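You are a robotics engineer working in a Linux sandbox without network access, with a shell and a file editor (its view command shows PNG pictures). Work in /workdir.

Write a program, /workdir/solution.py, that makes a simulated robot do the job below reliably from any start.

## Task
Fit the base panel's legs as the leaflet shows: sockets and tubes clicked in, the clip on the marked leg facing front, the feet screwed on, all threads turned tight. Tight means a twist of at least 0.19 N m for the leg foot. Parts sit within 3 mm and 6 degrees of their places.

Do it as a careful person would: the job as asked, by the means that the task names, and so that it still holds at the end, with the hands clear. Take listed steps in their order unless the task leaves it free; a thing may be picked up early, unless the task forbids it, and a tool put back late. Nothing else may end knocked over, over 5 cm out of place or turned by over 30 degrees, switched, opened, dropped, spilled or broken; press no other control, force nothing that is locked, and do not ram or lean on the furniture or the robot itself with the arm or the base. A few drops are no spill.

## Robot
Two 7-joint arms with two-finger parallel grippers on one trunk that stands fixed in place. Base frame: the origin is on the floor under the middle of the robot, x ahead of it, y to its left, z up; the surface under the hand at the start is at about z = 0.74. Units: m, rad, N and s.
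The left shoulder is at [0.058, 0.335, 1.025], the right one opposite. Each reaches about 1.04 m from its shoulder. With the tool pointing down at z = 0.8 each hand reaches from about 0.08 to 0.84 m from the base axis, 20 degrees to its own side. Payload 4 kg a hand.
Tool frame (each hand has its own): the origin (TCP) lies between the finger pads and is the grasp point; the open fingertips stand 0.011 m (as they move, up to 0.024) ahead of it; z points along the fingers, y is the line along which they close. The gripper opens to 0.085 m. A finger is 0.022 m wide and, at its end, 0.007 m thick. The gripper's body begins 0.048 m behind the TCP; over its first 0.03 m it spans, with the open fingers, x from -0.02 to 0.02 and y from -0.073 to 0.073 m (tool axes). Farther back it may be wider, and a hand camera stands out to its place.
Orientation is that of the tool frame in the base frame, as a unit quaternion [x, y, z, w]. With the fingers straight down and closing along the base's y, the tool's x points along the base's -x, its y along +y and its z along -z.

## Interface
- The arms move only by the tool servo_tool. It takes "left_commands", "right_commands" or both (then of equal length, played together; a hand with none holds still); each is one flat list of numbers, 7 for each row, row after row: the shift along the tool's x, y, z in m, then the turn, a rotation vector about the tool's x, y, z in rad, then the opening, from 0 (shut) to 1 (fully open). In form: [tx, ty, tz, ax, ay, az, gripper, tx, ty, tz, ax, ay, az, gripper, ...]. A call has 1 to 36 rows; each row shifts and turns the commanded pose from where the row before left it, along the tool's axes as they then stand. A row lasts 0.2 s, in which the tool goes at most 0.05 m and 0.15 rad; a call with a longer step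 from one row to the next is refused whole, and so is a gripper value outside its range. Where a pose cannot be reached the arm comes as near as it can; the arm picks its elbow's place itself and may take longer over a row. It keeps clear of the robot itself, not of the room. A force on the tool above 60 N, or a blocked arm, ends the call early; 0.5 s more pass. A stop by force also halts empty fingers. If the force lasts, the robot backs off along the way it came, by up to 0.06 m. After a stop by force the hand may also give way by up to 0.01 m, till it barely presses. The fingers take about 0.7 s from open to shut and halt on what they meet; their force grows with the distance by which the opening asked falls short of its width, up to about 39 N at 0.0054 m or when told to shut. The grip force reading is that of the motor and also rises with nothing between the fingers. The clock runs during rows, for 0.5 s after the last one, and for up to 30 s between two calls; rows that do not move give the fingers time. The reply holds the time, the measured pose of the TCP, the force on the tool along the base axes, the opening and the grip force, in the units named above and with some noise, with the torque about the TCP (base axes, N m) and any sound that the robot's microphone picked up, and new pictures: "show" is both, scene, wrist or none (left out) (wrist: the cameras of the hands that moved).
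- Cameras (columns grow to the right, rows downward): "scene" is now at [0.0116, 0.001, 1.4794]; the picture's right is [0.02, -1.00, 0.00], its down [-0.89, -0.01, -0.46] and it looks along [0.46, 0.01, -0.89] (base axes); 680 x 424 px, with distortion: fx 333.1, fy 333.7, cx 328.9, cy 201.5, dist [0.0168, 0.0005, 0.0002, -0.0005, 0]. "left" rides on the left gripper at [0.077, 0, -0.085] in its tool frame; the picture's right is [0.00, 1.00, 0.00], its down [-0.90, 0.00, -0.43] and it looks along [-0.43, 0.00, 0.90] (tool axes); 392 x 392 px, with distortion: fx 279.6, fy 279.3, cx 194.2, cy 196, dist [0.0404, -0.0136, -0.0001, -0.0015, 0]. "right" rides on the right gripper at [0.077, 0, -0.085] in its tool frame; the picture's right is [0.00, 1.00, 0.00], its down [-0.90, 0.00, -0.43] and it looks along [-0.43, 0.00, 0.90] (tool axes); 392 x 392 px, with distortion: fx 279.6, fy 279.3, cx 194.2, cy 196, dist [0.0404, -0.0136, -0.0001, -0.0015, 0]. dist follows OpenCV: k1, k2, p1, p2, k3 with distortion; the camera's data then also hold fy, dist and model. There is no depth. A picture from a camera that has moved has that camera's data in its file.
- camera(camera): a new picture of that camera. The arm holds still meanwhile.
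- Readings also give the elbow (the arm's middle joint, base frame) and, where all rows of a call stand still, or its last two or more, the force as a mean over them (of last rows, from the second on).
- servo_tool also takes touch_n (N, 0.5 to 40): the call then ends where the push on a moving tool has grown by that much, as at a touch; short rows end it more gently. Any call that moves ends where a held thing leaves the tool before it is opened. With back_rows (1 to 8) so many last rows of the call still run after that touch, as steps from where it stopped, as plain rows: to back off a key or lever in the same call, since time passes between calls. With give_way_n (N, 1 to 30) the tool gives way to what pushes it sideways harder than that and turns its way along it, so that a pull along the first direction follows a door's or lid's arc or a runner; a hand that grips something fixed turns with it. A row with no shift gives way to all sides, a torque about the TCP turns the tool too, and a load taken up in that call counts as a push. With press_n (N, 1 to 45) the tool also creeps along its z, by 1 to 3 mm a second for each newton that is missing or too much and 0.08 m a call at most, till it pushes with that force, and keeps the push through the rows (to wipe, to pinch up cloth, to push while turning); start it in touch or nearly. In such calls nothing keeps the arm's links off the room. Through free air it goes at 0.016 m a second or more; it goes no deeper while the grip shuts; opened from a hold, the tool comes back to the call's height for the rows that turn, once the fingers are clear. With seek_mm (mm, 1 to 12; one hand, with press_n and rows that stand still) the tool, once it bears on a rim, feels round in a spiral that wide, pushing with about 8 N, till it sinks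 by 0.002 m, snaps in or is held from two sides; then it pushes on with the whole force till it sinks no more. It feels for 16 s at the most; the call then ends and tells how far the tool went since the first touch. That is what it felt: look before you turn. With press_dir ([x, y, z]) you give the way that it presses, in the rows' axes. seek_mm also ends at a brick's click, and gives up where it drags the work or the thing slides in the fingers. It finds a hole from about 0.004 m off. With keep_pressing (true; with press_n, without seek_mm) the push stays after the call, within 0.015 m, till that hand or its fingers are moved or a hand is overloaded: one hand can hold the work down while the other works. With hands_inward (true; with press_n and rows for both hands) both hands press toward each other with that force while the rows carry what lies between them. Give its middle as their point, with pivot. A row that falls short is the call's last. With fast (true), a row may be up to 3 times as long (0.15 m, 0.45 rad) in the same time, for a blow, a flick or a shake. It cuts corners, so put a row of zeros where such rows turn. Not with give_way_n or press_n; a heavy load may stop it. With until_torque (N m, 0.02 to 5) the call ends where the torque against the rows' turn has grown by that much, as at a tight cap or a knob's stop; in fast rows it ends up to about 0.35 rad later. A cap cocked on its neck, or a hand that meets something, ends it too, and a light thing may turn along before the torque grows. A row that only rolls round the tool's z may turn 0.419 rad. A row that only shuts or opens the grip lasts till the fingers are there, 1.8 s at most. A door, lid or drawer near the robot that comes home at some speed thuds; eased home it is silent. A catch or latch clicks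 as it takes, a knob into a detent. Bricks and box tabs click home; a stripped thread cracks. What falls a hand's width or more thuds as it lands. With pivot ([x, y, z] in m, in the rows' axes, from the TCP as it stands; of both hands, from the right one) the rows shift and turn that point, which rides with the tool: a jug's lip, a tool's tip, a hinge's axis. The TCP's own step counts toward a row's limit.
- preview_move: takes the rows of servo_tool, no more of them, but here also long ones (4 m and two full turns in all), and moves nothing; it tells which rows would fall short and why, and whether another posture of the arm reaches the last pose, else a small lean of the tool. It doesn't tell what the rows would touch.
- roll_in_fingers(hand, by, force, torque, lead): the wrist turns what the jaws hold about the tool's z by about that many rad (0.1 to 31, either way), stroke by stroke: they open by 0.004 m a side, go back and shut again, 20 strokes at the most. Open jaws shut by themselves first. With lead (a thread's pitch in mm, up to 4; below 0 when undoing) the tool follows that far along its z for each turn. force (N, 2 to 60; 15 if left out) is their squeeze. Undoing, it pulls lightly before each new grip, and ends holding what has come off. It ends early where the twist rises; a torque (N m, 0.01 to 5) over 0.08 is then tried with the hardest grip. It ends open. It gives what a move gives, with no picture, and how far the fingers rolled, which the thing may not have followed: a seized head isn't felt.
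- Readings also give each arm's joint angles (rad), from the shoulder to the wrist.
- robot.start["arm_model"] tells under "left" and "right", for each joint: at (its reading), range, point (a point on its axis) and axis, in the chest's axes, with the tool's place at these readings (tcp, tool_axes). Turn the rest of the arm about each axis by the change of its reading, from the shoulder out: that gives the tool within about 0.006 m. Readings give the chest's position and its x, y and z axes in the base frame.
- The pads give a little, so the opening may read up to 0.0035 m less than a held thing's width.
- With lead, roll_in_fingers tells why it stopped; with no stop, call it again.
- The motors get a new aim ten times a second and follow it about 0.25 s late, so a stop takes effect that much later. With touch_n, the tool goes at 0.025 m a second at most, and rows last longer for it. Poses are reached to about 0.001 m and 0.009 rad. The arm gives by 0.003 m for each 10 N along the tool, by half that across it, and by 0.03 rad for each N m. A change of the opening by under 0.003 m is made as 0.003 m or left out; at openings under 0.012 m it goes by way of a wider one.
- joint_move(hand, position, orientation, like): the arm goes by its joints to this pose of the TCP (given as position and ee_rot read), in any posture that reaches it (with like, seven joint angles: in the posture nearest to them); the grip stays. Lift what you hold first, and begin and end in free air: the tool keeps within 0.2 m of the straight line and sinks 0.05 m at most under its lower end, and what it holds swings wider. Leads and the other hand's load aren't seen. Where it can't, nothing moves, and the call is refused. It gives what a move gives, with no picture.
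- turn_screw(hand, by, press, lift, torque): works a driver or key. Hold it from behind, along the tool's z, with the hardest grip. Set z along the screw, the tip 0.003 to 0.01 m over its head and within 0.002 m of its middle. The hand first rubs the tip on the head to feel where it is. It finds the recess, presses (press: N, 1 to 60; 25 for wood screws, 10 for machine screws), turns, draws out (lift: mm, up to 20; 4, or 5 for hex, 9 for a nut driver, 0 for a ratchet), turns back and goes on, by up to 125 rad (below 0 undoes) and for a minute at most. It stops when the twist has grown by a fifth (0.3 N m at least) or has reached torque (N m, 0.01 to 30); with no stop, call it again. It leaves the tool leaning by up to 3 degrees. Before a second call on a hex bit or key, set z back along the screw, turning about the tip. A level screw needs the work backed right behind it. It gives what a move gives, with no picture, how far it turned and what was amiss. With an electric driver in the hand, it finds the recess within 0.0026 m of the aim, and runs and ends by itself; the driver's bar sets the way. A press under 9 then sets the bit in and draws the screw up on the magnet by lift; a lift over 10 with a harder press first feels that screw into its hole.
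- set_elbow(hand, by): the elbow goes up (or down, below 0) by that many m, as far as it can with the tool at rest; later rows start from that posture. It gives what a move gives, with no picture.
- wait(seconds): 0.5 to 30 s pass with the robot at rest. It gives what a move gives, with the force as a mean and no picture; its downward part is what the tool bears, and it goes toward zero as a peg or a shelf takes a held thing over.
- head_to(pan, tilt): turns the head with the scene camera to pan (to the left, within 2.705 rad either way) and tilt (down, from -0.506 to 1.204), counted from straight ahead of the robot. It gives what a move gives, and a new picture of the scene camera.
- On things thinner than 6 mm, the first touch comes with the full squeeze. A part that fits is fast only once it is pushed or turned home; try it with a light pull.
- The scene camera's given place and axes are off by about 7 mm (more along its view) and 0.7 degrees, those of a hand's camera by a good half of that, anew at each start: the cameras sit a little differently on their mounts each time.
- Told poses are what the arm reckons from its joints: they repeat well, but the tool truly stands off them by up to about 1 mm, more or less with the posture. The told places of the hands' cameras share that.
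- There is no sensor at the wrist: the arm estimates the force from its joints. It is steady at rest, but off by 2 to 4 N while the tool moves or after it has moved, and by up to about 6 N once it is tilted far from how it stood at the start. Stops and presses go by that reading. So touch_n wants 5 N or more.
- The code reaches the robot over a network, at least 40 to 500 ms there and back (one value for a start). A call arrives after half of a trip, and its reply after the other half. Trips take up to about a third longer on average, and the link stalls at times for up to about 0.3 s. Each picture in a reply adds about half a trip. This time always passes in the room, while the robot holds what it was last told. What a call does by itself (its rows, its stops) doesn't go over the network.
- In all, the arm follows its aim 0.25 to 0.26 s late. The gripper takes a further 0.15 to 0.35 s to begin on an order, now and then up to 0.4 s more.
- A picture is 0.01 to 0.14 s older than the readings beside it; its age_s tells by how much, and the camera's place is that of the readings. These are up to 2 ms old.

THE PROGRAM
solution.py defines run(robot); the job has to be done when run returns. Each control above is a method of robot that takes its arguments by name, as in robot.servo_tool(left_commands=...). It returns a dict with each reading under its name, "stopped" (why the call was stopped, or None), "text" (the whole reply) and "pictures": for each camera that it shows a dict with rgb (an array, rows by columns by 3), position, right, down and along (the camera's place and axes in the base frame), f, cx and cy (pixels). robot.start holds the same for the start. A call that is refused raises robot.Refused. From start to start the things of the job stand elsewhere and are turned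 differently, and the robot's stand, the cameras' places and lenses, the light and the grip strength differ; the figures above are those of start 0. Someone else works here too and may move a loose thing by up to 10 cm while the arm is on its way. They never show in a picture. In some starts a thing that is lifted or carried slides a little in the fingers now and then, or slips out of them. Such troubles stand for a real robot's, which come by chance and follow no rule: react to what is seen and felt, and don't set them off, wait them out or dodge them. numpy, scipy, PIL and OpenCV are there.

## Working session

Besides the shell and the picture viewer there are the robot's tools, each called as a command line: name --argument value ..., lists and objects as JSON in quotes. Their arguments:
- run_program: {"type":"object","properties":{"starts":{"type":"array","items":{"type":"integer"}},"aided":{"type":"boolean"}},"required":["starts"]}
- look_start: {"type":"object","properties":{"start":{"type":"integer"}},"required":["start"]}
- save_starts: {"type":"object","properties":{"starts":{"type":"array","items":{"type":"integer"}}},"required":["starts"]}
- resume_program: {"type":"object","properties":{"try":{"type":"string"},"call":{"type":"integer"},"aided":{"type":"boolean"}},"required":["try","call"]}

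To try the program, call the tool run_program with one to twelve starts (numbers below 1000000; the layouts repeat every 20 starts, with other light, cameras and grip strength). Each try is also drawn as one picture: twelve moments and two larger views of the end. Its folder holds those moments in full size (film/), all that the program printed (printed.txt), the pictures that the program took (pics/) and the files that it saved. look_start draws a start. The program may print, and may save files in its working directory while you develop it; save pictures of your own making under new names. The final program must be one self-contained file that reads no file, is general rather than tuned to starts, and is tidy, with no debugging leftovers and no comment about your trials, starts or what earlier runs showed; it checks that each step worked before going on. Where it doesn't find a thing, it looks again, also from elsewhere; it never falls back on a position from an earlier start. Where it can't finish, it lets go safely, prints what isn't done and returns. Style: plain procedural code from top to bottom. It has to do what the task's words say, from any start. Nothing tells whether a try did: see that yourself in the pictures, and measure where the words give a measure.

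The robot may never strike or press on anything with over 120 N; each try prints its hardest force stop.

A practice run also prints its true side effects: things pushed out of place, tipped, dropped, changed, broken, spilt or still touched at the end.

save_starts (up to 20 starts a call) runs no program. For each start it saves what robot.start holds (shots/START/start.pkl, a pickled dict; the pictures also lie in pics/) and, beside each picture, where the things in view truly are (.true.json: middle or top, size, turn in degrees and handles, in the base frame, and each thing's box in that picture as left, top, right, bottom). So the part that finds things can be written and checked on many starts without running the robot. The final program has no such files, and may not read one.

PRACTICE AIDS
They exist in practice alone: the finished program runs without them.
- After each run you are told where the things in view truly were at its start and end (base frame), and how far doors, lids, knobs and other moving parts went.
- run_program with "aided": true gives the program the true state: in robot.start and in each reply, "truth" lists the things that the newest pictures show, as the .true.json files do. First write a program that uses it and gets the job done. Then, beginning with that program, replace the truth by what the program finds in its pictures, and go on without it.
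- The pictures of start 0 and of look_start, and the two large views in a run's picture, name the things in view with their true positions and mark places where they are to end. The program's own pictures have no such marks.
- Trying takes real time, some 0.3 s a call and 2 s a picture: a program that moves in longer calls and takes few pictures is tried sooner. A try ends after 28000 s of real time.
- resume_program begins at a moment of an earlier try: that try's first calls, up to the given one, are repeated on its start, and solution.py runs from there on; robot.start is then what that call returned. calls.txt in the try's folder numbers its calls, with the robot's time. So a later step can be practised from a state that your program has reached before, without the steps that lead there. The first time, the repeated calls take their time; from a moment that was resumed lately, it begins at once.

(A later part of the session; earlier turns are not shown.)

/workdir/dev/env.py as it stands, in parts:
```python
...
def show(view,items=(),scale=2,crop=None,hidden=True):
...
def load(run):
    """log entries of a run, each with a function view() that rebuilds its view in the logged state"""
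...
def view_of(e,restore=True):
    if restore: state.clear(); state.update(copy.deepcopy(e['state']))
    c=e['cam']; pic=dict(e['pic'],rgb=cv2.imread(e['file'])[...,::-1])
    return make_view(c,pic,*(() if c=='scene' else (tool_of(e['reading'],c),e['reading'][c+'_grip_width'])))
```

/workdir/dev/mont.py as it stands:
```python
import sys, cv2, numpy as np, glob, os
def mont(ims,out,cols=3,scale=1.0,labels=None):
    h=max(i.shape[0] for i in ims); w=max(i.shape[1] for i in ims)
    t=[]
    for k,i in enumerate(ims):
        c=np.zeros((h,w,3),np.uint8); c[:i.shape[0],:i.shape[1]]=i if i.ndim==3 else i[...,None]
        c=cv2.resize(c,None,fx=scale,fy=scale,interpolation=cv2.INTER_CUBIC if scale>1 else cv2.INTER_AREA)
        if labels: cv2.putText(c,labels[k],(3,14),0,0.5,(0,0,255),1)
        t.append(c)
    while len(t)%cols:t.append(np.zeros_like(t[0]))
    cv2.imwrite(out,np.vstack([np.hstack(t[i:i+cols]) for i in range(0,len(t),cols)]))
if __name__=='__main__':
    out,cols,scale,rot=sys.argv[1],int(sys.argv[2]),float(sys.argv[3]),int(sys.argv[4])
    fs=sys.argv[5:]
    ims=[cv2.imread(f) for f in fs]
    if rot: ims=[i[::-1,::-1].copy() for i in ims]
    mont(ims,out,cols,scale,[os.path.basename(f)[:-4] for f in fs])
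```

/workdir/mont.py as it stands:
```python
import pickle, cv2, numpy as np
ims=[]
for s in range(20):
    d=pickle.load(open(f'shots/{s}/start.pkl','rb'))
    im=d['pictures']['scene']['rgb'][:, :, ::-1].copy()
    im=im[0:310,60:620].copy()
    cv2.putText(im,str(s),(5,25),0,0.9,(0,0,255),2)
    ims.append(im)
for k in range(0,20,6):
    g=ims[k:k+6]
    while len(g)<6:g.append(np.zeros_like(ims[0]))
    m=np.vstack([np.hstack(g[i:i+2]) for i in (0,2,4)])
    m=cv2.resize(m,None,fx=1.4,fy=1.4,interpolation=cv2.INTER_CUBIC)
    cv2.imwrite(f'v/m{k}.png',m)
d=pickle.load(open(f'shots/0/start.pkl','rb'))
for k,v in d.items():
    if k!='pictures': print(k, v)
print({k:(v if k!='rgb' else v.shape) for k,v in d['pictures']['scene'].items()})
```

```bash
cd /workdir && python dev/mont.py v/m149.png 3 1.4 0 runs/055_start149/pics/513_left.png runs/055_start149/pics/515_left.png runs/055_start149/pics/522_left.png; cat dev/env.py | head -60; cat dev/t_jump.py
```

```text
import sys,glob,pickle,time,os
sys.path.insert(0,'/workdir/dev')
from mont import mont
exec(''.join(open(f).read() for f in sorted(glob.glob('/workdir/src/[a-y]_*.py'))),globals())
np.set_printoptions(precision=4, suppress=True, linewidth=170)
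def tool_of(r,h): return frame(Rotation.from_quat(r[h+'_ee_rot']).as_matrix(), r[h+'_position'])
def reset(): state.clear(); state.update(mounts={},casts={},table=0.74,fitted={},held=None,marked=None,failed=[],hand=None,pending=None)
def load010(s):
    L=pickle.load(open(f'/workdir/runs/010_start{s}/log.pkl','rb')); reset(); V=[]
    for e in L:
        c=e['cam']; v=make_view(c,e['pic'],*(() if c=='scene' else (tool_of(e['reading'],c),e['reading'][c+'_grip_width'])))
        v['tag']=e['tag']; v['truth']=e['truth']; V.append(v)
    return V
def show(view,items=(),scale=2,crop=None,hidden=True):
    im=np.clip(np.dstack([view['blue'],view['green'],view['red']])*190,0,255).astype(np.uint8)
    if hidden: im[view['hidden']&~(cv2.erode(view['hidden'].astype(np.uint8),np.ones((3,3)))>0)]=(255,0,0)
    im=cv2.resize(im,None,fx=scale,fy=scale,interpolation=cv2.INTER_CUBIC)
    for faces,pose in items:
        rel=inv(camera_pose(view))@pose
        for layer,solids in faces:
            p,n=outline(view,solids,rel)
            if not len(p): continue
            uv=pinhole(view,apply(rel,p)); g,c=find_edges(view,layer,uv,n,2)
            for q,gg,cc in zip(uv,g,c): cv2.circle(im,tuple(int(k) for k in np.round(((q+.5)*scale-.5)*8)),6,(0,255,0) if cc>.3 and abs(gg)<0.6 else (0,0,255),-1,cv2.LINE_AA,3)
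    if crop is not None:
        c,h=crop; im=cv2.getRectSubPix(im,(int(2*h*scale),)*2,tuple(float(k) for k in np.clip(c,0,np.array(view['size'][::-1])-1)*scale))
    return im
def calib(V):
    g=guess_panel(V[0]); state['panel']=fit_pose(V[:1],panel_faces(),g,[.02,.02,0,0,0,.1])[0]
    return calibrate([v for v in V if v['tag'] in('scene','cal')])
def true_parts(T):
    out=[]
    for t in T:
        k=t['name'].split()[-1]; c=np.array(t['centre']); y=np.radians(t['yaw']); ti=np.radians(t['tilt'])
        if k not in SOLIDS: continue
        if k=='tube': p=shift(*c)@spin(y)@pitch(-ti)@shift(z=-0.05)
        elif k=='foot': p=shift(*c)@spin(y)@pitch(-ti)@shift(z=-0.024)
        elif k=='socket': p=shift(*c)@spin(y)@shift(z=-0.009)
        else: p=shift(*c)@spin(y)@shift(0,0.0102,-0.011)
        out.append(dict(kind=k,pose=p,tilt=t['tilt']))
    return out
def visible(v,pose,m=30):
    uv=project(v,pose[None,:3,3])[0]; return (uv>m).all() and (uv<np.array(v['size'][::-1])-m).all() and not is_hidden(v,uv[None])[0] and (inv(camera_pose(v))@pose)[2,3]>0.05
import json
def world_from_truth(s):
    th={}
    for c in ('scene','left','right'):
        for t in json.load(open(f'/workdir/shots/{s}/pics/000_{c}.true.json'))['things']: th[(t['name'],tuple(t['centre']))]=t
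    T=list(th.values()); reset(); P=[t for t in T if 'panel' in t['name']][0]
    state.update(chest=np.array([0,0,1.025]),fitted={},panel=shift(*P['centre'])@shift(z=.009)@spin(np.radians(P['yaw'])),loose=true_parts(T),top=dict(pose=shift(.6,0,.7),half=np.array([.42,.62,.04])))
    state['boards']=[dict(pose=shift(*t['centre'])@spin(np.radians(t['yaw'])),half=np.array(t['size'])/2) for t in T if 'board' in t['name']]
    lf=[t for t in T if t['name']=='leaflet']; c,y=(lf[0]['centre'],lf[0]['yaw']) if lf else ([P['centre'][0]+(0.33 if abs(abs(P['yaw'])-90)>30 else 0.29),P['centre'][1]],-90)
    lean = shift(x=LEAFLET_FACE[0, 0]) @ pitch(np.arctan2(-LEAFLET_FACE[0, 0], LEAFLET_FACE[2, 2]))
    state['furniture']=[dict(pose=shift(c[0],c[1],.74)@spin(np.radians(y+90))@lean@shift(0.06,0,0.141),half=np.array([0.06, 0.21, 0.141]))]
    for p in state['loose']: p.update(merit=1,odds=1,views=2)

def load(run):
    """log entries of a run, each with a function view() that rebuilds its view in the logged state"""
    D=pickle.load(open(f'/workdir/runs/{run}/log.pkl','rb'))
    fs=sorted(f for f in glob.glob(f'/workdir/runs/{run}/pics/*.png') if not os.path.basename(f).startswith('000')); fs.sort(key=lambda f:int(os.path.basename(f).split('_')[0]))
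import sys,re,glob,numpy as np
for f in sorted(sum([glob.glob(f'/workdir/runs/{p}/trace.txt') for p in sys.argv[1:]],[])):
    L=open(f).read().split('\n')
    for i,l in enumerate(L):
        m=re.search(r'panel d \[\s*(\S+)\s+(\S+?)\s*\] (\S+)',l)
        if m and (abs(float(m[3]))>1.0 or np.hypot(float(m[1]),float(m[2]))>4):
            prev=[x for x in L[max(0,i-4):i]]
            print('##',f.split('/')[-2],l[:100])
            for x in prev[-3:]: print('      ',x[:200])
```

View /workdir/v/m149.png

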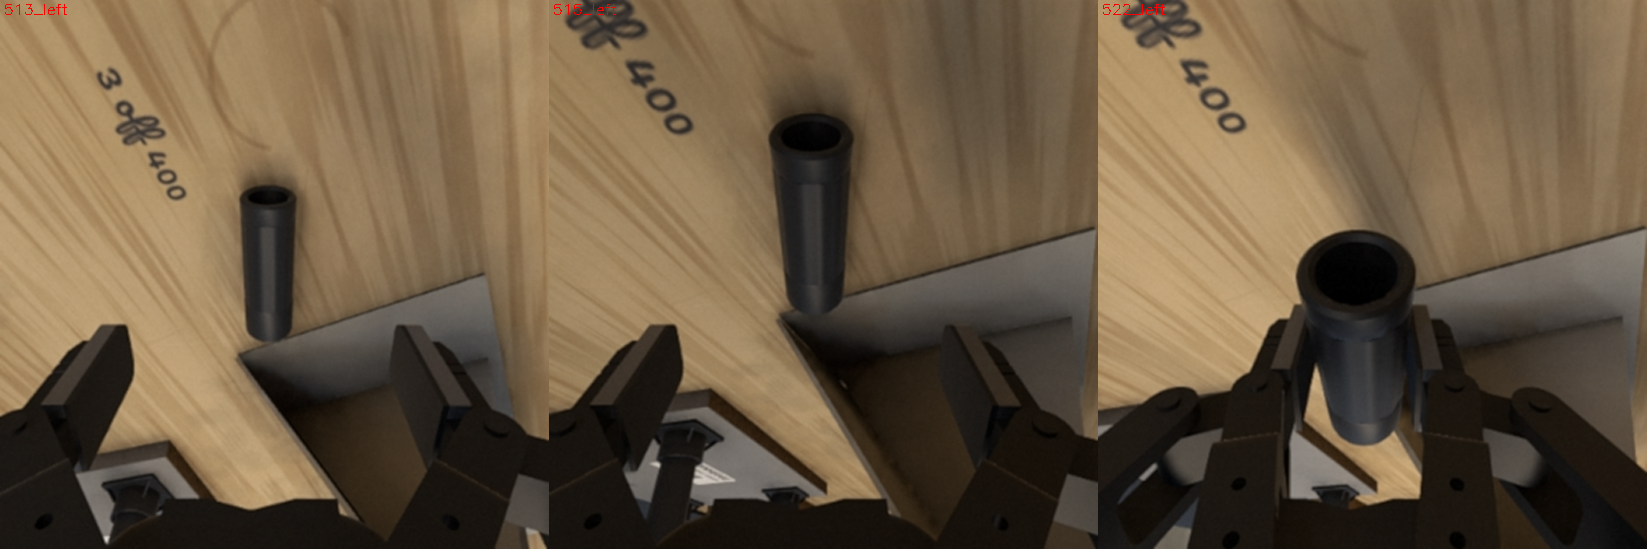

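```bash
cd /workdir && sed -n 58,90p dev/env.py; cat > dev/t_149.py <<'E'
exec(open('/workdir/dev/env.py').read())
D=pickle.load(open('/workdir/runs/055_start149/log.pkl','rb'))
print(D.keys() if isinstance(D,dict) else type(D))
L=load('055_start149')
print(type(L), L[0].keys())
ims=[]
last=None
for e in L:
    P=[t for t in (e.get('truth') or []) if 'panel' in t['name']]
    if P:
        cur=(np.array(P[0]['centre']),P[0]['yaw'])
        if last is None or norm(cur[0]-last[0])>0.002 or abs(cur[1]-last[1])>1.1: print(e['call'],cur)
        last=cur
    if 508<=e['call']<=530:
        ims.append(show(view_of(e),scale=1.3)); print('pic',e['call'])
h=max(i.shape[0] for i in ims)
ims=[cv2.resize(i,(int(i.shape[1]*400/i.shape[0]),400)) for i in ims]
cv2.imwrite('/workdir/v/m149b.png',np.hstack(ims[:4]))
E
OPENBLAS_NUM_THREADS=1 python dev/t_149.py
```

```text
    """log entries of a run, each with a function view() that rebuilds its view in the logged state"""
    D=pickle.load(open(f'/workdir/runs/{run}/log.pkl','rb'))
    fs=sorted(f for f in glob.glob(f'/workdir/runs/{run}/pics/*.png') if not os.path.basename(f).startswith('000')); fs.sort(key=lambda f:int(os.path.basename(f).split('_')[0]))
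    J=[json.load(open(f[:-4]+'.json')) for f in fs]; k=0
    for e in D['log']:
        while not (fs[k].endswith(e['cam']+'.png') and norm(np.array(J[k]['position'])-e['pic']['position'])<2e-4): k+=1
        e['file']=fs[k]; k+=1
    return D['log']
import copy
def view_of(e,restore=True):
    if restore: state.clear(); state.update(copy.deepcopy(e['state']))
    c=e['cam']; pic=dict(e['pic'],rgb=cv2.imread(e['file'])[...,::-1])
    return make_view(c,pic,*(() if c=='scene' else (tool_of(e['reading'],c),e['reading'][c+'_grip_width'])))
dict_keys(['log', 'snaps'])
<class 'list'> dict_keys(['n', 'stack', 'cam', 'pic', 'truth', 'state', 'reading', 'file'])Traceback (most recent call last):
  File "/workdir/dev/t_149.py", line 12, in <module>
    if last is None or norm(cur[0]-last[0])>0.002 or abs(cur[1]-last[1])>1.1: print(e['call'],cur)
                                                                                    ~^^^^^^^^
KeyError: 'call'
```

```bash
cd /workdir && sed -i "s/e\['call'\]/e['n']/g" dev/t_149.py && OPENBLAS_NUM_THREADS=1 python dev/t_149.py
```

```text
dict_keys(['log', 'snaps'])
<class 'list'> dict_keys(['n', 'stack', 'cam', 'pic', 'truth', 'state', 'reading', 'file'])
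6 (array([0.365, 0.027, 0.749]), -95.0)
pic 511
pic 513
521 (array([ 0.364, -0.018,  0.749]), -96.0)
pic 521
pic 525
pic 528
pic 530
```

View /workdir/v/m149b.png

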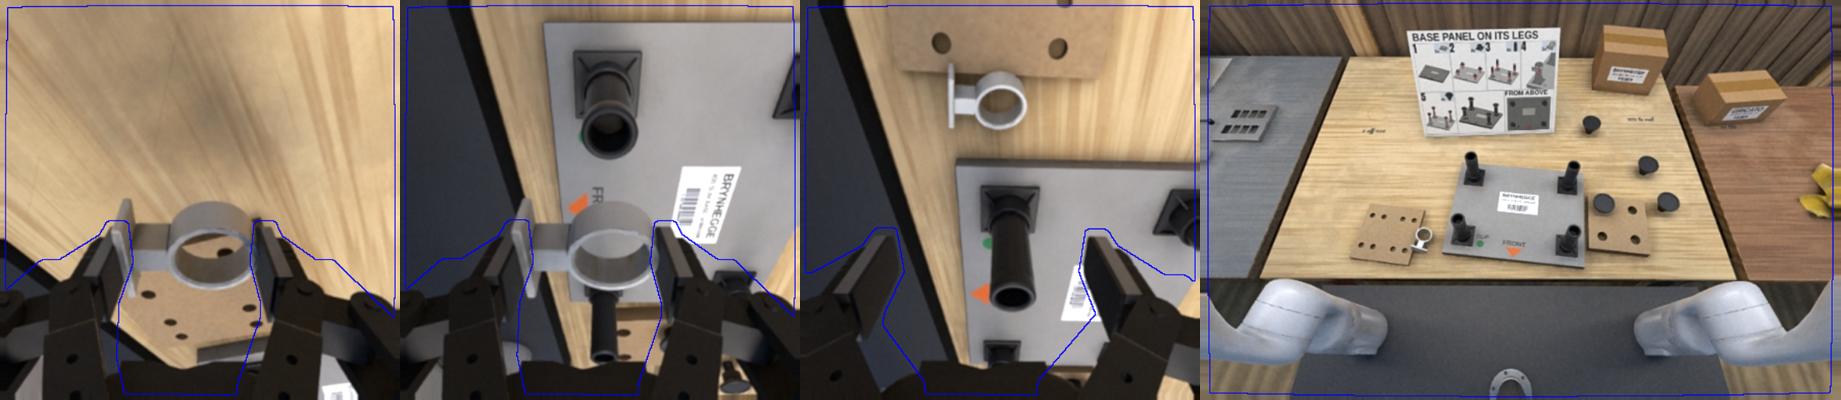

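```bash
cd /workdir && cat src/i_look.py
```

```text
# ---------------------------------------------------------------- looking

SEARCH_PLACES = [(0.3, 0.5), (0.58, 0.5), (0.62, 0.3), (0.3, 0.3), (0.3, 0.08), (0.52, 0.08)]


def look():
    hand = state["hand"]
    return make_view(hand, call("camera", camera=hand)["pictures"][hand], tool_pose(), float(reading("grip_width")))


def look_over_table():
    park()
    return make_view("scene", call("camera", camera="scene")["pictures"]["scene"])


def look_at(target, bearings, dip=25, distance=0.22):
    """A view of the target along one of these bearings, about that many degrees off the vertical."""
    options = block(np.atleast_1d(bearings), np.radians((0, -20, 20, -45, 45)), np.radians((0, -10, 10)))
    options = np.vstack([np.c_[options, np.full(len(options), extra)] for extra in (0, 0.05)])
    bearing, swerve, nod, extra = options.T
    tools = (shift(*target) @ spin(bearing + swerve) @ pitch(np.arctan2(-SIGHT[0], SIGHT[2]) - np.radians(dip) - nod)
             @ frame(DOWN, (0, 0, 0)) @ frame(pos=-LENS - np.outer(distance + extra, SIGHT)))
    sight = [(*LENS + SIGHT * along, 0.002) for along in np.arange(0.04, distance - 0.075, 0.02)]
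    costs = 2 * np.abs(swerve) + 3 * np.abs(nod) + 8 * extra + 0.15 * apart(state["aim"], tools)[1]
    go(easiest(tools, costs, np.vstack([balls_now(), sight])))
    return look()


def looks_at(viewpoints):
    """The views from those of these viewpoints that the hand can get to."""
    views = []
    for viewpoint in viewpoints:
        with suppress(Setback):
            views.append(look_at(*viewpoint))
    return views


def sweep(places):
    side = SIDE[state["hand"]]
    return looks_at(((x, y, state["table"] + 0.02), np.radians(70) * side, 15, 0.36) for x, y in places)


def find_panel(scene):
    """Finds the panel in a picture of the scene camera; a panel that has not moved keeps its finer pose."""
    guess = guess_panel(scene)
    if state["panel"] is not None:
        options = [state["panel"]] + ([] if guess is None else [guess])
        options = [fit_panel([scene], option, 0.01, (10, 6, 3, 2, 1.5)) for option in options]
        pose = max(options, key=lambda option: option[1])[0]
        if np.dot((1, 0.15), apart(pose, state["panel"])) > 0.003:
            state["panel"] = pose
    elif guess is not None:
        state["panel"] = fit_pose([scene], panel_faces(), guess, [0.02, 0.02, 0, 0, 0, 0.1])[0]


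def map_table(scene, views=()):
    leaflet = find_leaflet(scene)
    state["furniture"] = [leaflet] if leaflet else []
    state["top"], cartons = find_table(scene)
    state["furniture"] += cartons
    update_parts([scene, *views])
    state["boards"] = find_boards(scene)


def first_survey():
    """Finds the panel and the parts, and with the panel as a gauge, how the three cameras sit on their mounts."""
    for pan, nod in ((0, 1.05), (0, 0.85), (0.4, 1.0), (-0.4, 1.0)):
        call("head_to", pan=pan, tilt=nod)
        scene = look_over_table()
        find_panel(scene)
        if state["panel"] is not None:
            break
    else:
        raise Setback("the panel is not in sight")
    map_table(scene)
    middle, gauges, views = state["panel"][:3, 3], [scene], []
    sides = [np.sign(middle_of(part)[1]) for part in loose_parts("socket")]
    for hand in sorted(SIDE, key=lambda hand: sides.count(SIDE[hand])):
        use_hand(hand)
        side = SIDE[hand]
        views += sweep((x, middle[1] + 0.35 * side) for x in (0.33, 0.55))
        corner = min(apply(state["panel"], LEGS), key=lambda leg: norm(leg[:2] - (0.36, 0.12 * side)))
        close_ups = [(corner, np.radians(bearing) * side, dip) for bearing, dip in ((190, 25), (100, 35), (10, 25))]
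        gauges += looks_at([(middle, np.radians(90) * side, 10, 0.4)] + close_ups)
    share = calibrate([masked(view, parts_mask(view, state["loose"], 8)) for view in gauges])
    state["marked"] = marked_leg(gauges[::-1])
    if share < 0.4 or state["marked"] is None or len(state["mounts"]) < 3:
        state.update(mounts={}, marked=None, loose=[])
        raise Setback("the pictures of the panel don't agree")
    map_table(scene, views + gauges[1:])
    for part in state["loose"]:
        part["examined"] = part["views"] > 1


def examine(kind, point):
    """Looks at a place from all sides and finds out how a part of this kind lies there."""
    use_hand("left" if point[1] > 0 else "right")
    views = looks_at((point, np.radians(bearing) * SIDE[state["hand"]], 30, 0.25) for bearing in (-60, 30, 120, 210))
    update_parts(views)
    near = [part for part in state["loose"]
            if norm(middle_of(part) - point) < 0.05 and (part["kind"] == kind or part["merit"] < 0.8)]
    if len(views) > 1:
        state["loose"] = [part for part in state["loose"] if not any(part is other for other in near)]
        views = [masked(clear_of_furniture(view), parts_mask(view, known_parts(), 1)) for view in views]
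        guesses = [refit(guess, views, [], LEANING) for guess in near + leaning_guesses(kind, views, point)]
        adopt([dict(guess, examined=True) for guess in guesses if guess is not None], views)


def examine_new(kind):
    """Examines the parts of this kind that have not been seen from several sides since they came to lie there."""
    for place in [middle_of(part) for part in loose_parts(kind) if not part.get("examined")]:
        examine(kind, place)


def unexplained_places(scene, kind):
    """Where something shows that is not accounted for and may be a part of this kind."""
    height, scene = state["table"] + 0.025, clear_of_furniture(scene)
    top = top_view(clear_of(scene, [panel_box()] * (kind == "clip")), height, CELL, [TINT[kind]])
    sure = [part for part in known_parts() if part.get("merit", 1) > 0.8 or part["kind"] == kind]
    pixels = patches(masked(top, parts_mask(top, sure, 1)), TINT[kind], 0.014 if kind == "clip" else 0.022)
    places = [unproject(top, pixel, height) for pixel in pixels]
    places += [middle_of(guess) for guess in clip_guesses(scene, 1)] if kind == "clip" else []
    return [place for place in places if covers(state["top"], place, -0.02)]


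def survey(kind, thorough):
    """Looks the table over again; if asked, or if a part of this kind is missing, from the hands too."""
    scene = look_over_table()
    find_panel(scene)
    for leg in open_legs(kind) if kind != "socket" and not state["held"] else []:
        offset = standing(scene, kind, leg)
        if offset is not None and state["pending"] is None:
            state["fitted"][kind, leg], state["pending"] = offset, (kind, leg)
    map_table(scene)
    if state["held"] or state["pending"]:
        return
    for part in loose_parts(kind) if thorough else []:
        part["examined"] = False
    examine_new(kind)
    for place in unexplained_places(scene, kind):
        if len(loose_parts(kind)) < unfitted(kind):
            examine(kind, place)
    for hand, side in SIDE.items():
        if thorough or len(loose_parts(kind)) < unfitted(kind):
            use_hand(hand)
            update_parts([scene, *sweep((x, y * side) for x, y in SEARCH_PLACES)], margin=(0, 0.25))


def fit_panel(views, pose, spread, reaches):
    """Fits the panel's place on the table to its marks and the parts on it.

    Also returns how many points of their outlines fit, and how many are in sight.
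    """
    def moved(steps):
        return nudge(pose, np.r_[steps[:2], 0, 0, 0, steps[2]], pose[:3, 3])

    def seen(steps, view):
        return inv(camera_pose(view)) @ moved(steps)

    parts = [dict(part, pose=pose @ inv(state["panel"]) @ part["pose"]) for part in fitted_parts()]
    legs = black_solids(parts, pose)
    sightings = []
    for view in views:
        view = masked(view, parts_mask(view, state["loose"] + held_parts(view), 4))
        sightings += [(masked(view, parts_mask(view, parts, 4)), panel_faces(), partial(seen, view=view)),
                      (view, [("black", legs)], partial(seen, view=view))]
    steps, share, count = fit_outlines(sightings, (spread, spread, 6 * spread), reaches)
    in_sight = sum(len(outline(view, solids, place(steps))[0])
                   for view, faces, place in sightings for _, solids in faces)
    return moved(steps), count * ramp(share, 0.2, 0.5), in_sight


def black_solids(parts, pose):
    """The solids of the black parts that show above the panel, in the frame of this pose."""
    return [apply(inv(pose) @ part["pose"], solid) for part in parts if part["kind"] != "clip"
            for solid in SOLIDS[part["kind"]] if solid[:, 2].min() >= 0]


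def track_panel(view):
    """Follows the panel, which lies loose and shifts a little as it is worked on."""
    near = fit_panel([view], state["panel"], 0.002, (4, 3, 2, 1.5))
    far = fit_panel([view], state["panel"], 0.01, (24, 16, 10, 6, 3, 2, 1.5))
    pose, count, in_sight = far if far[1] > 1.1 * near[1] else near
    if near[2] > 30 and count < 0.5 * in_sight:
        raise Setback("the panel is not where it was")
    if count > 30:
        state["panel"] = pose


def standing(view, kind, leg):
    """The offset from its seat in which this kind of part stands on this leg, or None if the view shows none.

    The clip may face any way, and only a fit of more than its ring tells which.
    """
    home, offset = seat(kind, leg), state["fitted"].get((kind, leg), shift(z=ENTRY_HEIGHT[kind]))
    bare, turns, fewest = ((kind, "socket"), range(0, 360, 15), 30) if kind == "clip" else ((kind,), [0], 0)
    others = [part for part in known_parts() if part.get("leg") != leg or part["kind"] not in bare]
    spread = (0.0004, 0.0004, 0.005, 0.005, 0.005, 0.1 if kind == "clip" else 0.01)
    starts = home @ offset @ spin(np.radians(turns))
    fits = [refit(dict(kind=kind, pose=start), [view], others, spread) for start in starts]
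    fits = [fit for fit in fits if fit is not None and fit["merit"] > 0.55 and fit["edges"] > fewest]
    if not fits:
        return None
    offset = inv(home) @ max(fits, key=lambda fit: fit["merit"] * fit["edges"])["pose"]
    return shift(z=offset[2, 3]) @ spin(heading(offset) * (kind == "clip"))


def see_seat(view, kind, leg):
    """The seat of this kind of part on this leg, measured on what is there to take it."""
    track_panel(view)
    others = [part for part in known_parts() if part.get("leg") != leg or part["kind"] == "clip"]
    view, home = masked(view, parts_mask(view, others + held_parts(view), 4)), seat(kind, leg)
    solids = black_solids([part for part in fitted_parts() if part["leg"] == leg], home)
    solids = solids or [disc(0.005, 0, x) for x in (-PEG_X, PEG_X)]
    return fit_pose([view], [("black", solids)], home, (0.001, 0.001, 0, 0, 0, 0), (3, 2, 1.5))[0]


def held_parts(view):
    held = state["held"]
    return [dict(kind=held["kind"], pose=view["tool"] @ held["grip"])] if held and view["tool"] is not None else []


def see_grip(view):
    """Measures how the held part sits in the fingers; it may have slid or turned, by a little or by much."""
    held, tool = state["held"], view["tool"]
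    kind = held["kind"]
    view = masked(view, parts_mask(view, [part for part in known_parts() if part["kind"] != "clip"], 2))
    pads = np.array([0.0, 0.0, 0.008])
    spread = np.array([0.001, 0.0003, 0.001, 0.005, 0.015, 0.005 if kind == "clip" else 0.05])

    def fit(slip, looseness=5, reaches=(10, 8, 6, 4, 3, 2, 1.5)):
        start = tool @ nudge(held["grip"], slip, pads)
        return fit_pose([view], faces_of(kind, start), start, spread * (looseness, 1, looseness, 1, looseness, 1),
                        reaches, tool[:3, :3], apply(inv(start) @ tool, [pads])[0])

    slips = np.diag([0.006, 0, 0.008, 0, 0.15, 0.1 * (kind == "socket")])
    still = fit(np.zeros(6), 1, (6, 4, 3, 2, 1.5))
    slid = max(map(fit, np.unique(np.vstack([slips, -slips]), axis=0)), key=lambda found: found[2])
    pose, share, count = slid if slid[2] > 1.2 * still[2] else still
    if share < 0.8:
        drops = np.arange(-0.014, 0.55 * np.vstack(SOLIDS[kind])[:, 2].max(), 0.014)
        slips = [np.r_[-drop * held["grip"][:3, 2], 0, swing, 0]
                 for drop in drops for swing in np.linspace(-0.6, 0.6, 7)]
        far = max(map(fit, slips), key=lambda found: found[1] * found[2])
        if far[1] > 0.7 and far[1] * far[2] > 1.3 * share * count:
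            pose, share, count = far
    if count > 15:
        held["grip"] = inv(tool) @ pose


def way_round(view, part):
    """1 if the view shows the tube's open end where its pose has it, -1 if it is the other way round, else 0."""
    eye = camera_pose(view)[:3, 3]
    end = 0.1 * (apply(inv(part["pose"]), [eye])[0, 2] > 0.05)
    sight = eye - apply(part["pose"], [(0, 0, end)])[0]
    in_front = [other for other in known_parts()
                if norm(middle_of(other) - eye) < norm(sight) + 0.02 and spacing(other, part) > 0.02]
    view = masked(view, parts_mask(view, in_front, 1))
    rings = lathe((0.003, end), (0.007, end)), disc(0.0137, end)
    bore, rim = (project(view, apply(part["pose"], points)) for points in rings)
    bore, rim = (-sample(view["black"], pixels[~is_hidden(view, pixels)]) for pixels in (bore, rim))
    if np.sign(end - 0.05) * unit(sight) @ part["pose"][:3, 2] < 0.3 or len(bore) < 60 or len(rim) < 20:
        return 0
    return 1 if (np.percentile(bore, 25) < 0.55 * np.percentile(rim, 30)) == (end > 0) else -1


def locate(part, views):
    """The loose part as these views show it, if it still stands about where it stood."""
    update_parts(views)
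    found = min(loose_parts(part["kind"]), key=lambda other: spacing(other, part), default=None)
    if found is not None and spacing(found, part) < 0.04:
        others = [other for other in known_parts() if other is not found]
        spread = (0.003, 0.003, 0.002, 0.04, 0.04, 0.1) if len(views) > 1 else RESTING
        found.update(refit(found, views, others, spread) or {})
        former = refit(dict(found, pose=part["pose"]), views, others, spread)
        if former is not None and former["merit"] > found["merit"] + 0.1:
            found.update(former)
        check = refit(found, views[-1:], others, (0.0005, 0.0005, 0.0005, 0.005, 0.005, 0.005))
        if check is not None and check["merit"] > 0.5:
            if part["kind"] == "tube" and sum(way_round(view, found) for view in views) < 0:
                found["pose"] = turned_over(found)
            return found
    raise Setback(f"the {part['kind']} is not where it was")


def see_pegs(view, place):
    """Sets the held socket's pegs, and those of its neighbours, along the holes that it has left in its board."""
    def darkness(pose):
        holes = project(view, apply(pose, np.vstack([disc(0.002, 0, x) for x in (-PEG_X, PEG_X)])))
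        return np.median(sample(view["black"], holes))

    if darkness(place @ spin(np.pi / 2)) > darkness(place) + 0.1:
        place, state["held"]["grip"] = place @ spin(np.pi / 2), state["held"]["grip"] @ spin(np.pi / 2)
    for part in loose_parts("socket"):
        if tilt(part["pose"]) < 0.1 and abs(wrap(heading(part["pose"]) - heading(place), np.pi)) > np.pi / 4:
            part["pose"] = part["pose"] @ spin(np.pi / 2)
```

```bash
cd /workdir && cat build.py && ls dev && cat dev/r_end.py && cat dev/debug*.py | head -150
```

```text
import sys,glob,pickle,zlib,base64
s=''.join(open(f).read().rstrip('\n')+'\n\n\n' for f in sorted(glob.glob('/workdir/src/*.py'))).rstrip('\n')+'\n'
if len(sys.argv)>1:
    s+=open('/workdir/dev/debug.py').read()
    if len(sys.argv)>2:
        n=int(sys.argv[3]); st=pickle.load(open(f'/workdir/runs/{sys.argv[2]}/log.pkl','rb'))['snaps'][n]
        s+=f"RESUME={base64.b64encode(zlib.compress(pickle.dumps(st)))!r}\nRESUME_N={n}\n"+open(sys.argv[4]).read()
compile(s,'solution.py','exec'); open('/workdir/solution.py','w').write(s); print(s.count('\n'),'lines')
cal0.npy
cal0.py
col.py
debug.py
drop.py
e1.py
e2.py
e3.py
e30.py
e31.py
e32.py
e4.py
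e5.py
ed.py
ends.pkl
ends2.pkl
env.py
geo.py
judge.py
lib0.py
lint.py
mont.py
motion0.py
ortho.py
probe.py
probe2.py
r_114.py
r_138.py
r_clip.py
r_edge.py
r_end.py
r_foot.py
r_grips.py
r_hand.py
r_jolt.py
r_jump.py
r_one.py
r_probe.py
r_screw.py
r_surv.py
r_twist.py
solution_036.py
solution_051.py
t1.py
t_114.py
t_149.py
t_17.py
t_all.py
t_bias.py
t_board.py
t_cal.py
t_clip.py
t_clipbias.py
t_clipv.py
t_clipviews.py
t_clipyaw.py
t_dbg.py
t_dim.py
t_dim2.py
t_dim3.py
t_edge.py
t_end.py
t_ends.py
t_ends2.py
t_ends3.py
t_exam.py
t_find.py
t_fing.py
t_fing2.py
t_flip.py
t_flip2.py
t_grip.py
t_hand.py
t_jump.py
t_l.py
t_lost.py
t_moved.py
t_off.py
t_plan.py
t_see.py
t_side.py
t_side2.py
t_slip.py
t_stand.py
t_stress.py
t_tmp.py
t_top.py
t_torque.py
t_track.py
t_yaw.py
tidy2.py
tone.py
tv.sh
def resumed():
    work()
    for step in (back_off, empty_hand, park):
        with suppress(Setback):
            step()
    print(undone())


# ================================================================ development logging (not part of the final program)
import pickle as _pk, copy as _cp, time as _tm, base64 as _b64, zlib as _zl, traceback as _tb, sys as _sys
np.set_printoptions(precision=4, suppress=True, linewidth=170)
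_D = dict(n=0, log=[], snaps={}, truth=None, out=[])
def _p(*a):
    _D['out'].append(f"{_D['n']:4d} {state['reading'].get('time',0):6.1f} " + ' '.join(str(x) for x in a))
def _snap(): return _cp.deepcopy({k: v for k, v in state.items() if k not in ('robot', 'reading')})
def _stack():
    return [f.name for f in _tb.extract_stack() if not f.name.startswith(('_', '<')) and f.name in globals() and f.name not in ('call', 'run')]
_call = call
def call(control, **a):
    _D['n'] += 1
    r = _call(control, **a)
    st = _stack()
    if r.get('truth') is not None and control == 'camera': _D['truth'] = r['truth']
    if control == 'camera':
        c = a['camera']
        _D['log'].append(dict(n=_D['n'], stack=st, cam=c, pic={k: v for k, v in r['pictures'][c].items() if k != 'rgb'}, truth=r.get('truth'), state=_snap(),
                              reading={k: v for k, v in state['reading'].items() if k.startswith(('left_', 'right_', 'time'))}))
    elif state['hand']:
        extra = [l for l in r['text'].split('\n') if not l.startswith(('left_', 'right_', 'chest', 'head', 'time', 'left joints', 'right joints'))]
        opt = {k: v for k, v in a.items() if k in ('touch_n', 'press_n', 'seek_mm', 'until_torque')}
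        if extra or opt or 'screw_home' in st or 'press' in st:
            _p('  ', '/'.join(st[-3:-1]), opt, 'p', reading('position'), 'F', reading('ft_force'), 'M', reading('moment'), 'w', reading('grip_width'), 'j7', reading('joint angles')[6], [e[:400] for e in extra])
    return r
def _near(kind, pos):
    c = [t for t in (_D['truth'] or []) if t['name'].endswith(kind)]
    return min(c, key=lambda t: norm(t['centre'] - pos)) if c else None
_REF = {'socket': (0, 0, 0.009), 'tube': (0, 0, 0.05), 'clip': (0, -0.0098, 0.011), 'foot': (0, 0, 0.024)}
def _err(kind, pose, axes=np.eye(3)):
    c = apply(pose, [_REF[kind]])[0]; t = _near(kind, c)
    if t is None: return ''
    return f"err {(axes.T @ (c - t['centre']) * 1e3).round(1)} tilt {np.degrees(tilt(pose)):.1f}/{t['tilt']}" + (f" yaw {np.degrees(wrap(heading(pose) - np.radians(t['yaw']), np.pi * (1 + (kind == 'clip')))):.1f}" if kind in ('socket', 'clip') else '')
def _wrap(name, before=None, after=None):
    f = globals()[name]
    def _w(*a, **k):
        x = before(*a, **k) if before else None
        try: r = f(*a, **k)
        except Setback as e:
            _p('!!', name, e); raise
        if after: after(x, r, *a, **k)
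        return r
    globals()[name] = _w
def _fn(kind):
    _D['snaps'][_D['n']] = _snap(); _p('=====', kind, 'loose', ''.join(p['kind'][0] for p in state['loose']), f'cpu {_tm.process_time():.0f}'); _save()
_wrap('fit_next', _fn)
_wrap('take', lambda part, legs, g: _p('take', g['hand'], middle_of(part), f"tilt {np.degrees(tilt(part['pose'])):.0f} leg {g['leg']} cost {g['total']:.1f}"))
_wrap('locate', None, lambda x, r, part, views: _p('locate', len(views), f"merit {r['merit']:.2f}", _err(r['kind'], r['pose']), 'n', len(state['loose'])))
_wrap('close_on', None, lambda x, r, kind, g: _p('grip', f"slant {np.degrees(slant(g['tool'])):.0f} lean {np.degrees(slant(g['grip'])):.0f} w {reading('grip_width')} f {reading('grip_force')}", (tool_pose() - g['tool'])[:3, 3] * 1e3))
def _sg(x, r, view):
    h = state['held']; d = (h['grip'] @ inv(x))
    _p('see_grip d', ((h['grip'] - x)[:3, 3] * 1e3).round(1), np.degrees(rotvec(d[:3, :3])).round(1), _err(h['kind'], view['tool'] @ h['grip'], view['tool'][:3, :3]))
_wrap('see_grip', lambda view: state['held']['grip'].copy(), _sg)
def _tp(x, r, view):
    t = _near('panel', x[:3, 3]); P = state['panel']
    _p('panel d', ((P - x)[:2, 3] * 1e3).round(1), f'{np.degrees(wrap(heading(P) - heading(x))):.1f}', *(('err', ((P[:2, 3] - t['centre'][:2]) * 1e3).round(1), f"{np.degrees(wrap(heading(P) - np.radians(t['yaw']))):.1f}") if t else ()))
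_wrap('track_panel', lambda view: state['panel'].copy(), _tp)
_wrap('see_seat', None, lambda x, r, view, kind, leg: _p('seat', leg, ((r - seat(kind, leg))[:2, 3] * 1e3).round(1), r[:3, 3]))
def _si(leg, twist, feel_round): _D['snaps'][_D['n']] = _snap(); _p('set_in', leg, f'{np.degrees(twist):.0f}')
_wrap('set_in', _si, lambda x, r, leg, twist, feel_round: _p('set_in ->', r, f"h {height_over(seat(state['held']['kind'], leg)) * 1e3:.1f}"))
def _go(x, r, goal):
    q = reading('joint angles'); m = posture(state['hand'], goal); s = SIDE[state['hand']]
    if _D['n'] - x > 2 or abs(wrap(q[6] - m[3])) > 0.5: _p('go calls', _D['n'] - x, 'q', q, 'model', np.round(m, 2))
def _pl(x, r, poses, **o):
    e = inv(poses[-1]) @ tool_pose(); st = _stack()
    if not o and (norm(e[:3, 3]) > 0.0025 or norm(rotvec(e[:3, :3])) > 0.02) and 'press' not in st:
        _p('  off', '/'.join(st[-2:]), len(poses), (e[:3, 3] * 1e3).round(1), rotvec(e[:3, :3]).round(3), 'q0', x, 'q', reading('joint angles'), 'model', np.round(posture(state['hand'], poses[-1]), 2), poses[-1][:3, 3].round(3), poses[-1][:3, 2].round(2))
_wrap('play', lambda poses, **o: reading('joint angles'), _pl)
_wrap('go', lambda goal: _D['n'], _go)
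def _st(x, r, view, kind, leg):
    t = _near(kind, apply(seat(kind, leg), [_REF[kind]])[0]); P = _near('panel', state['panel'][:3, 3])
    _p('standing', kind, leg, view['name'], None if r is None else f"z {r[2, 3] * 1e3:.1f} yaw {np.degrees(heading(r)):.1f}", *(('true z', round(t['centre'][2], 4), 'yaw', np.round(np.degrees(wrap(np.radians(t['yaw'] - P['yaw']))), 1)) if t and P else ()))
_wrap('standing', None, _st)
_wrap('feels_tight', None, lambda x, r, idle: _p('feels_tight', r, f"idle {idle:.2f} M {reading('moment')[2]:.2f}", {k: round(v[2, 3] / THREAD_LEAD, 1) for k, v in state['fitted'].items() if v[2, 3]}))
_wrap('hover', None, lambda x, r, leg, twist: _p('hover', f"slant {np.degrees(slant(state['aim'])):.0f}", ((tool_pose() @ state['held']['grip'])[:3, 3] - seat(state['held']['kind'], leg)[:3, 3]).round(3)))
_wrap('calibrate', None, lambda x, r, views: _p('calibrate', len(views), f'{r:.2f}', state['panel'][:3, 3]))
for _n in ('put_down', 'survey', 'grip_standing', 'make_fast', 'click_home', 'screw_home', 'look_at', 'back_off'):
    if _n in globals():
        _wrap(_n, None if _n == 'look_at' else (lambda *a, _n=_n, **k: (_D['snaps'].__setitem__(_D['n'], _snap()), _p(_n))))
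def _save():
    open('trace.txt', 'w').write('\n'.join(_D['out']) + '\n')
    _pk.dump(dict(log=_D['log'], snaps=_D['snaps']), open('log.pkl', 'wb'))
_run = run
def run(robot):
    try:
        if 'RESUME' in globals():
            state.update(_pk.loads(_zl.decompress(_b64.b64decode(RESUME))), robot=robot, reading=dict(robot.start)); _D['n'] = RESUME_N
            if 'left_position' not in robot.start: call('wait', seconds=0.5)
            resumed()
        else: _run(robot)
    except Exception:
        _p(_tb.format_exc()); print(_tb.format_exc()[-900:])
    finally:
        _p('end', sorted(state['fitted']), f'cpu {_tm.process_time():.0f}'); _save()
        print('fitted', len(state['fitted']), 't', state['reading']['time'], 'calls', _D['n'])
def _ex(x, r, kind, point):
    near = [p for p in state['loose'] if norm(middle_of(p) - point) < 0.07]
    t = _near(kind, point)
    _p('examine', kind, point.round(3), [(p['kind'], round(p['merit'], 2), _err(p['kind'], p['pose'])) for p in near], 'true', t and (np.round(t['centre'], 3), t['tilt']))
_wrap('examine', lambda kind, point: _D['snaps'].__setitem__(_D['n'], _snap()), _ex)
def _sv(x, r, kind, thorough):
    T = [t for t in (_D.get('scene') or []) if t['name'].endswith(kind) and not any(norm(np.array(t['centre']) - apply(p['pose'], [_REF[kind]])[0]) < 0.01 for p in fitted_parts())]
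    _p('surveyed', kind, [(middle_of(p).round(3).tolist(), round(p['merit'], 2), round(np.degrees(tilt(p['pose'])))) for p in loose_parts(kind)], 'true', [(np.round(t['centre'], 3).tolist(), t['tilt']) for t in T])
_wrap('survey', None, _sv)
_wrap('look_over_table', None, lambda x, r: _D.__setitem__('scene', _D['truth']))
```

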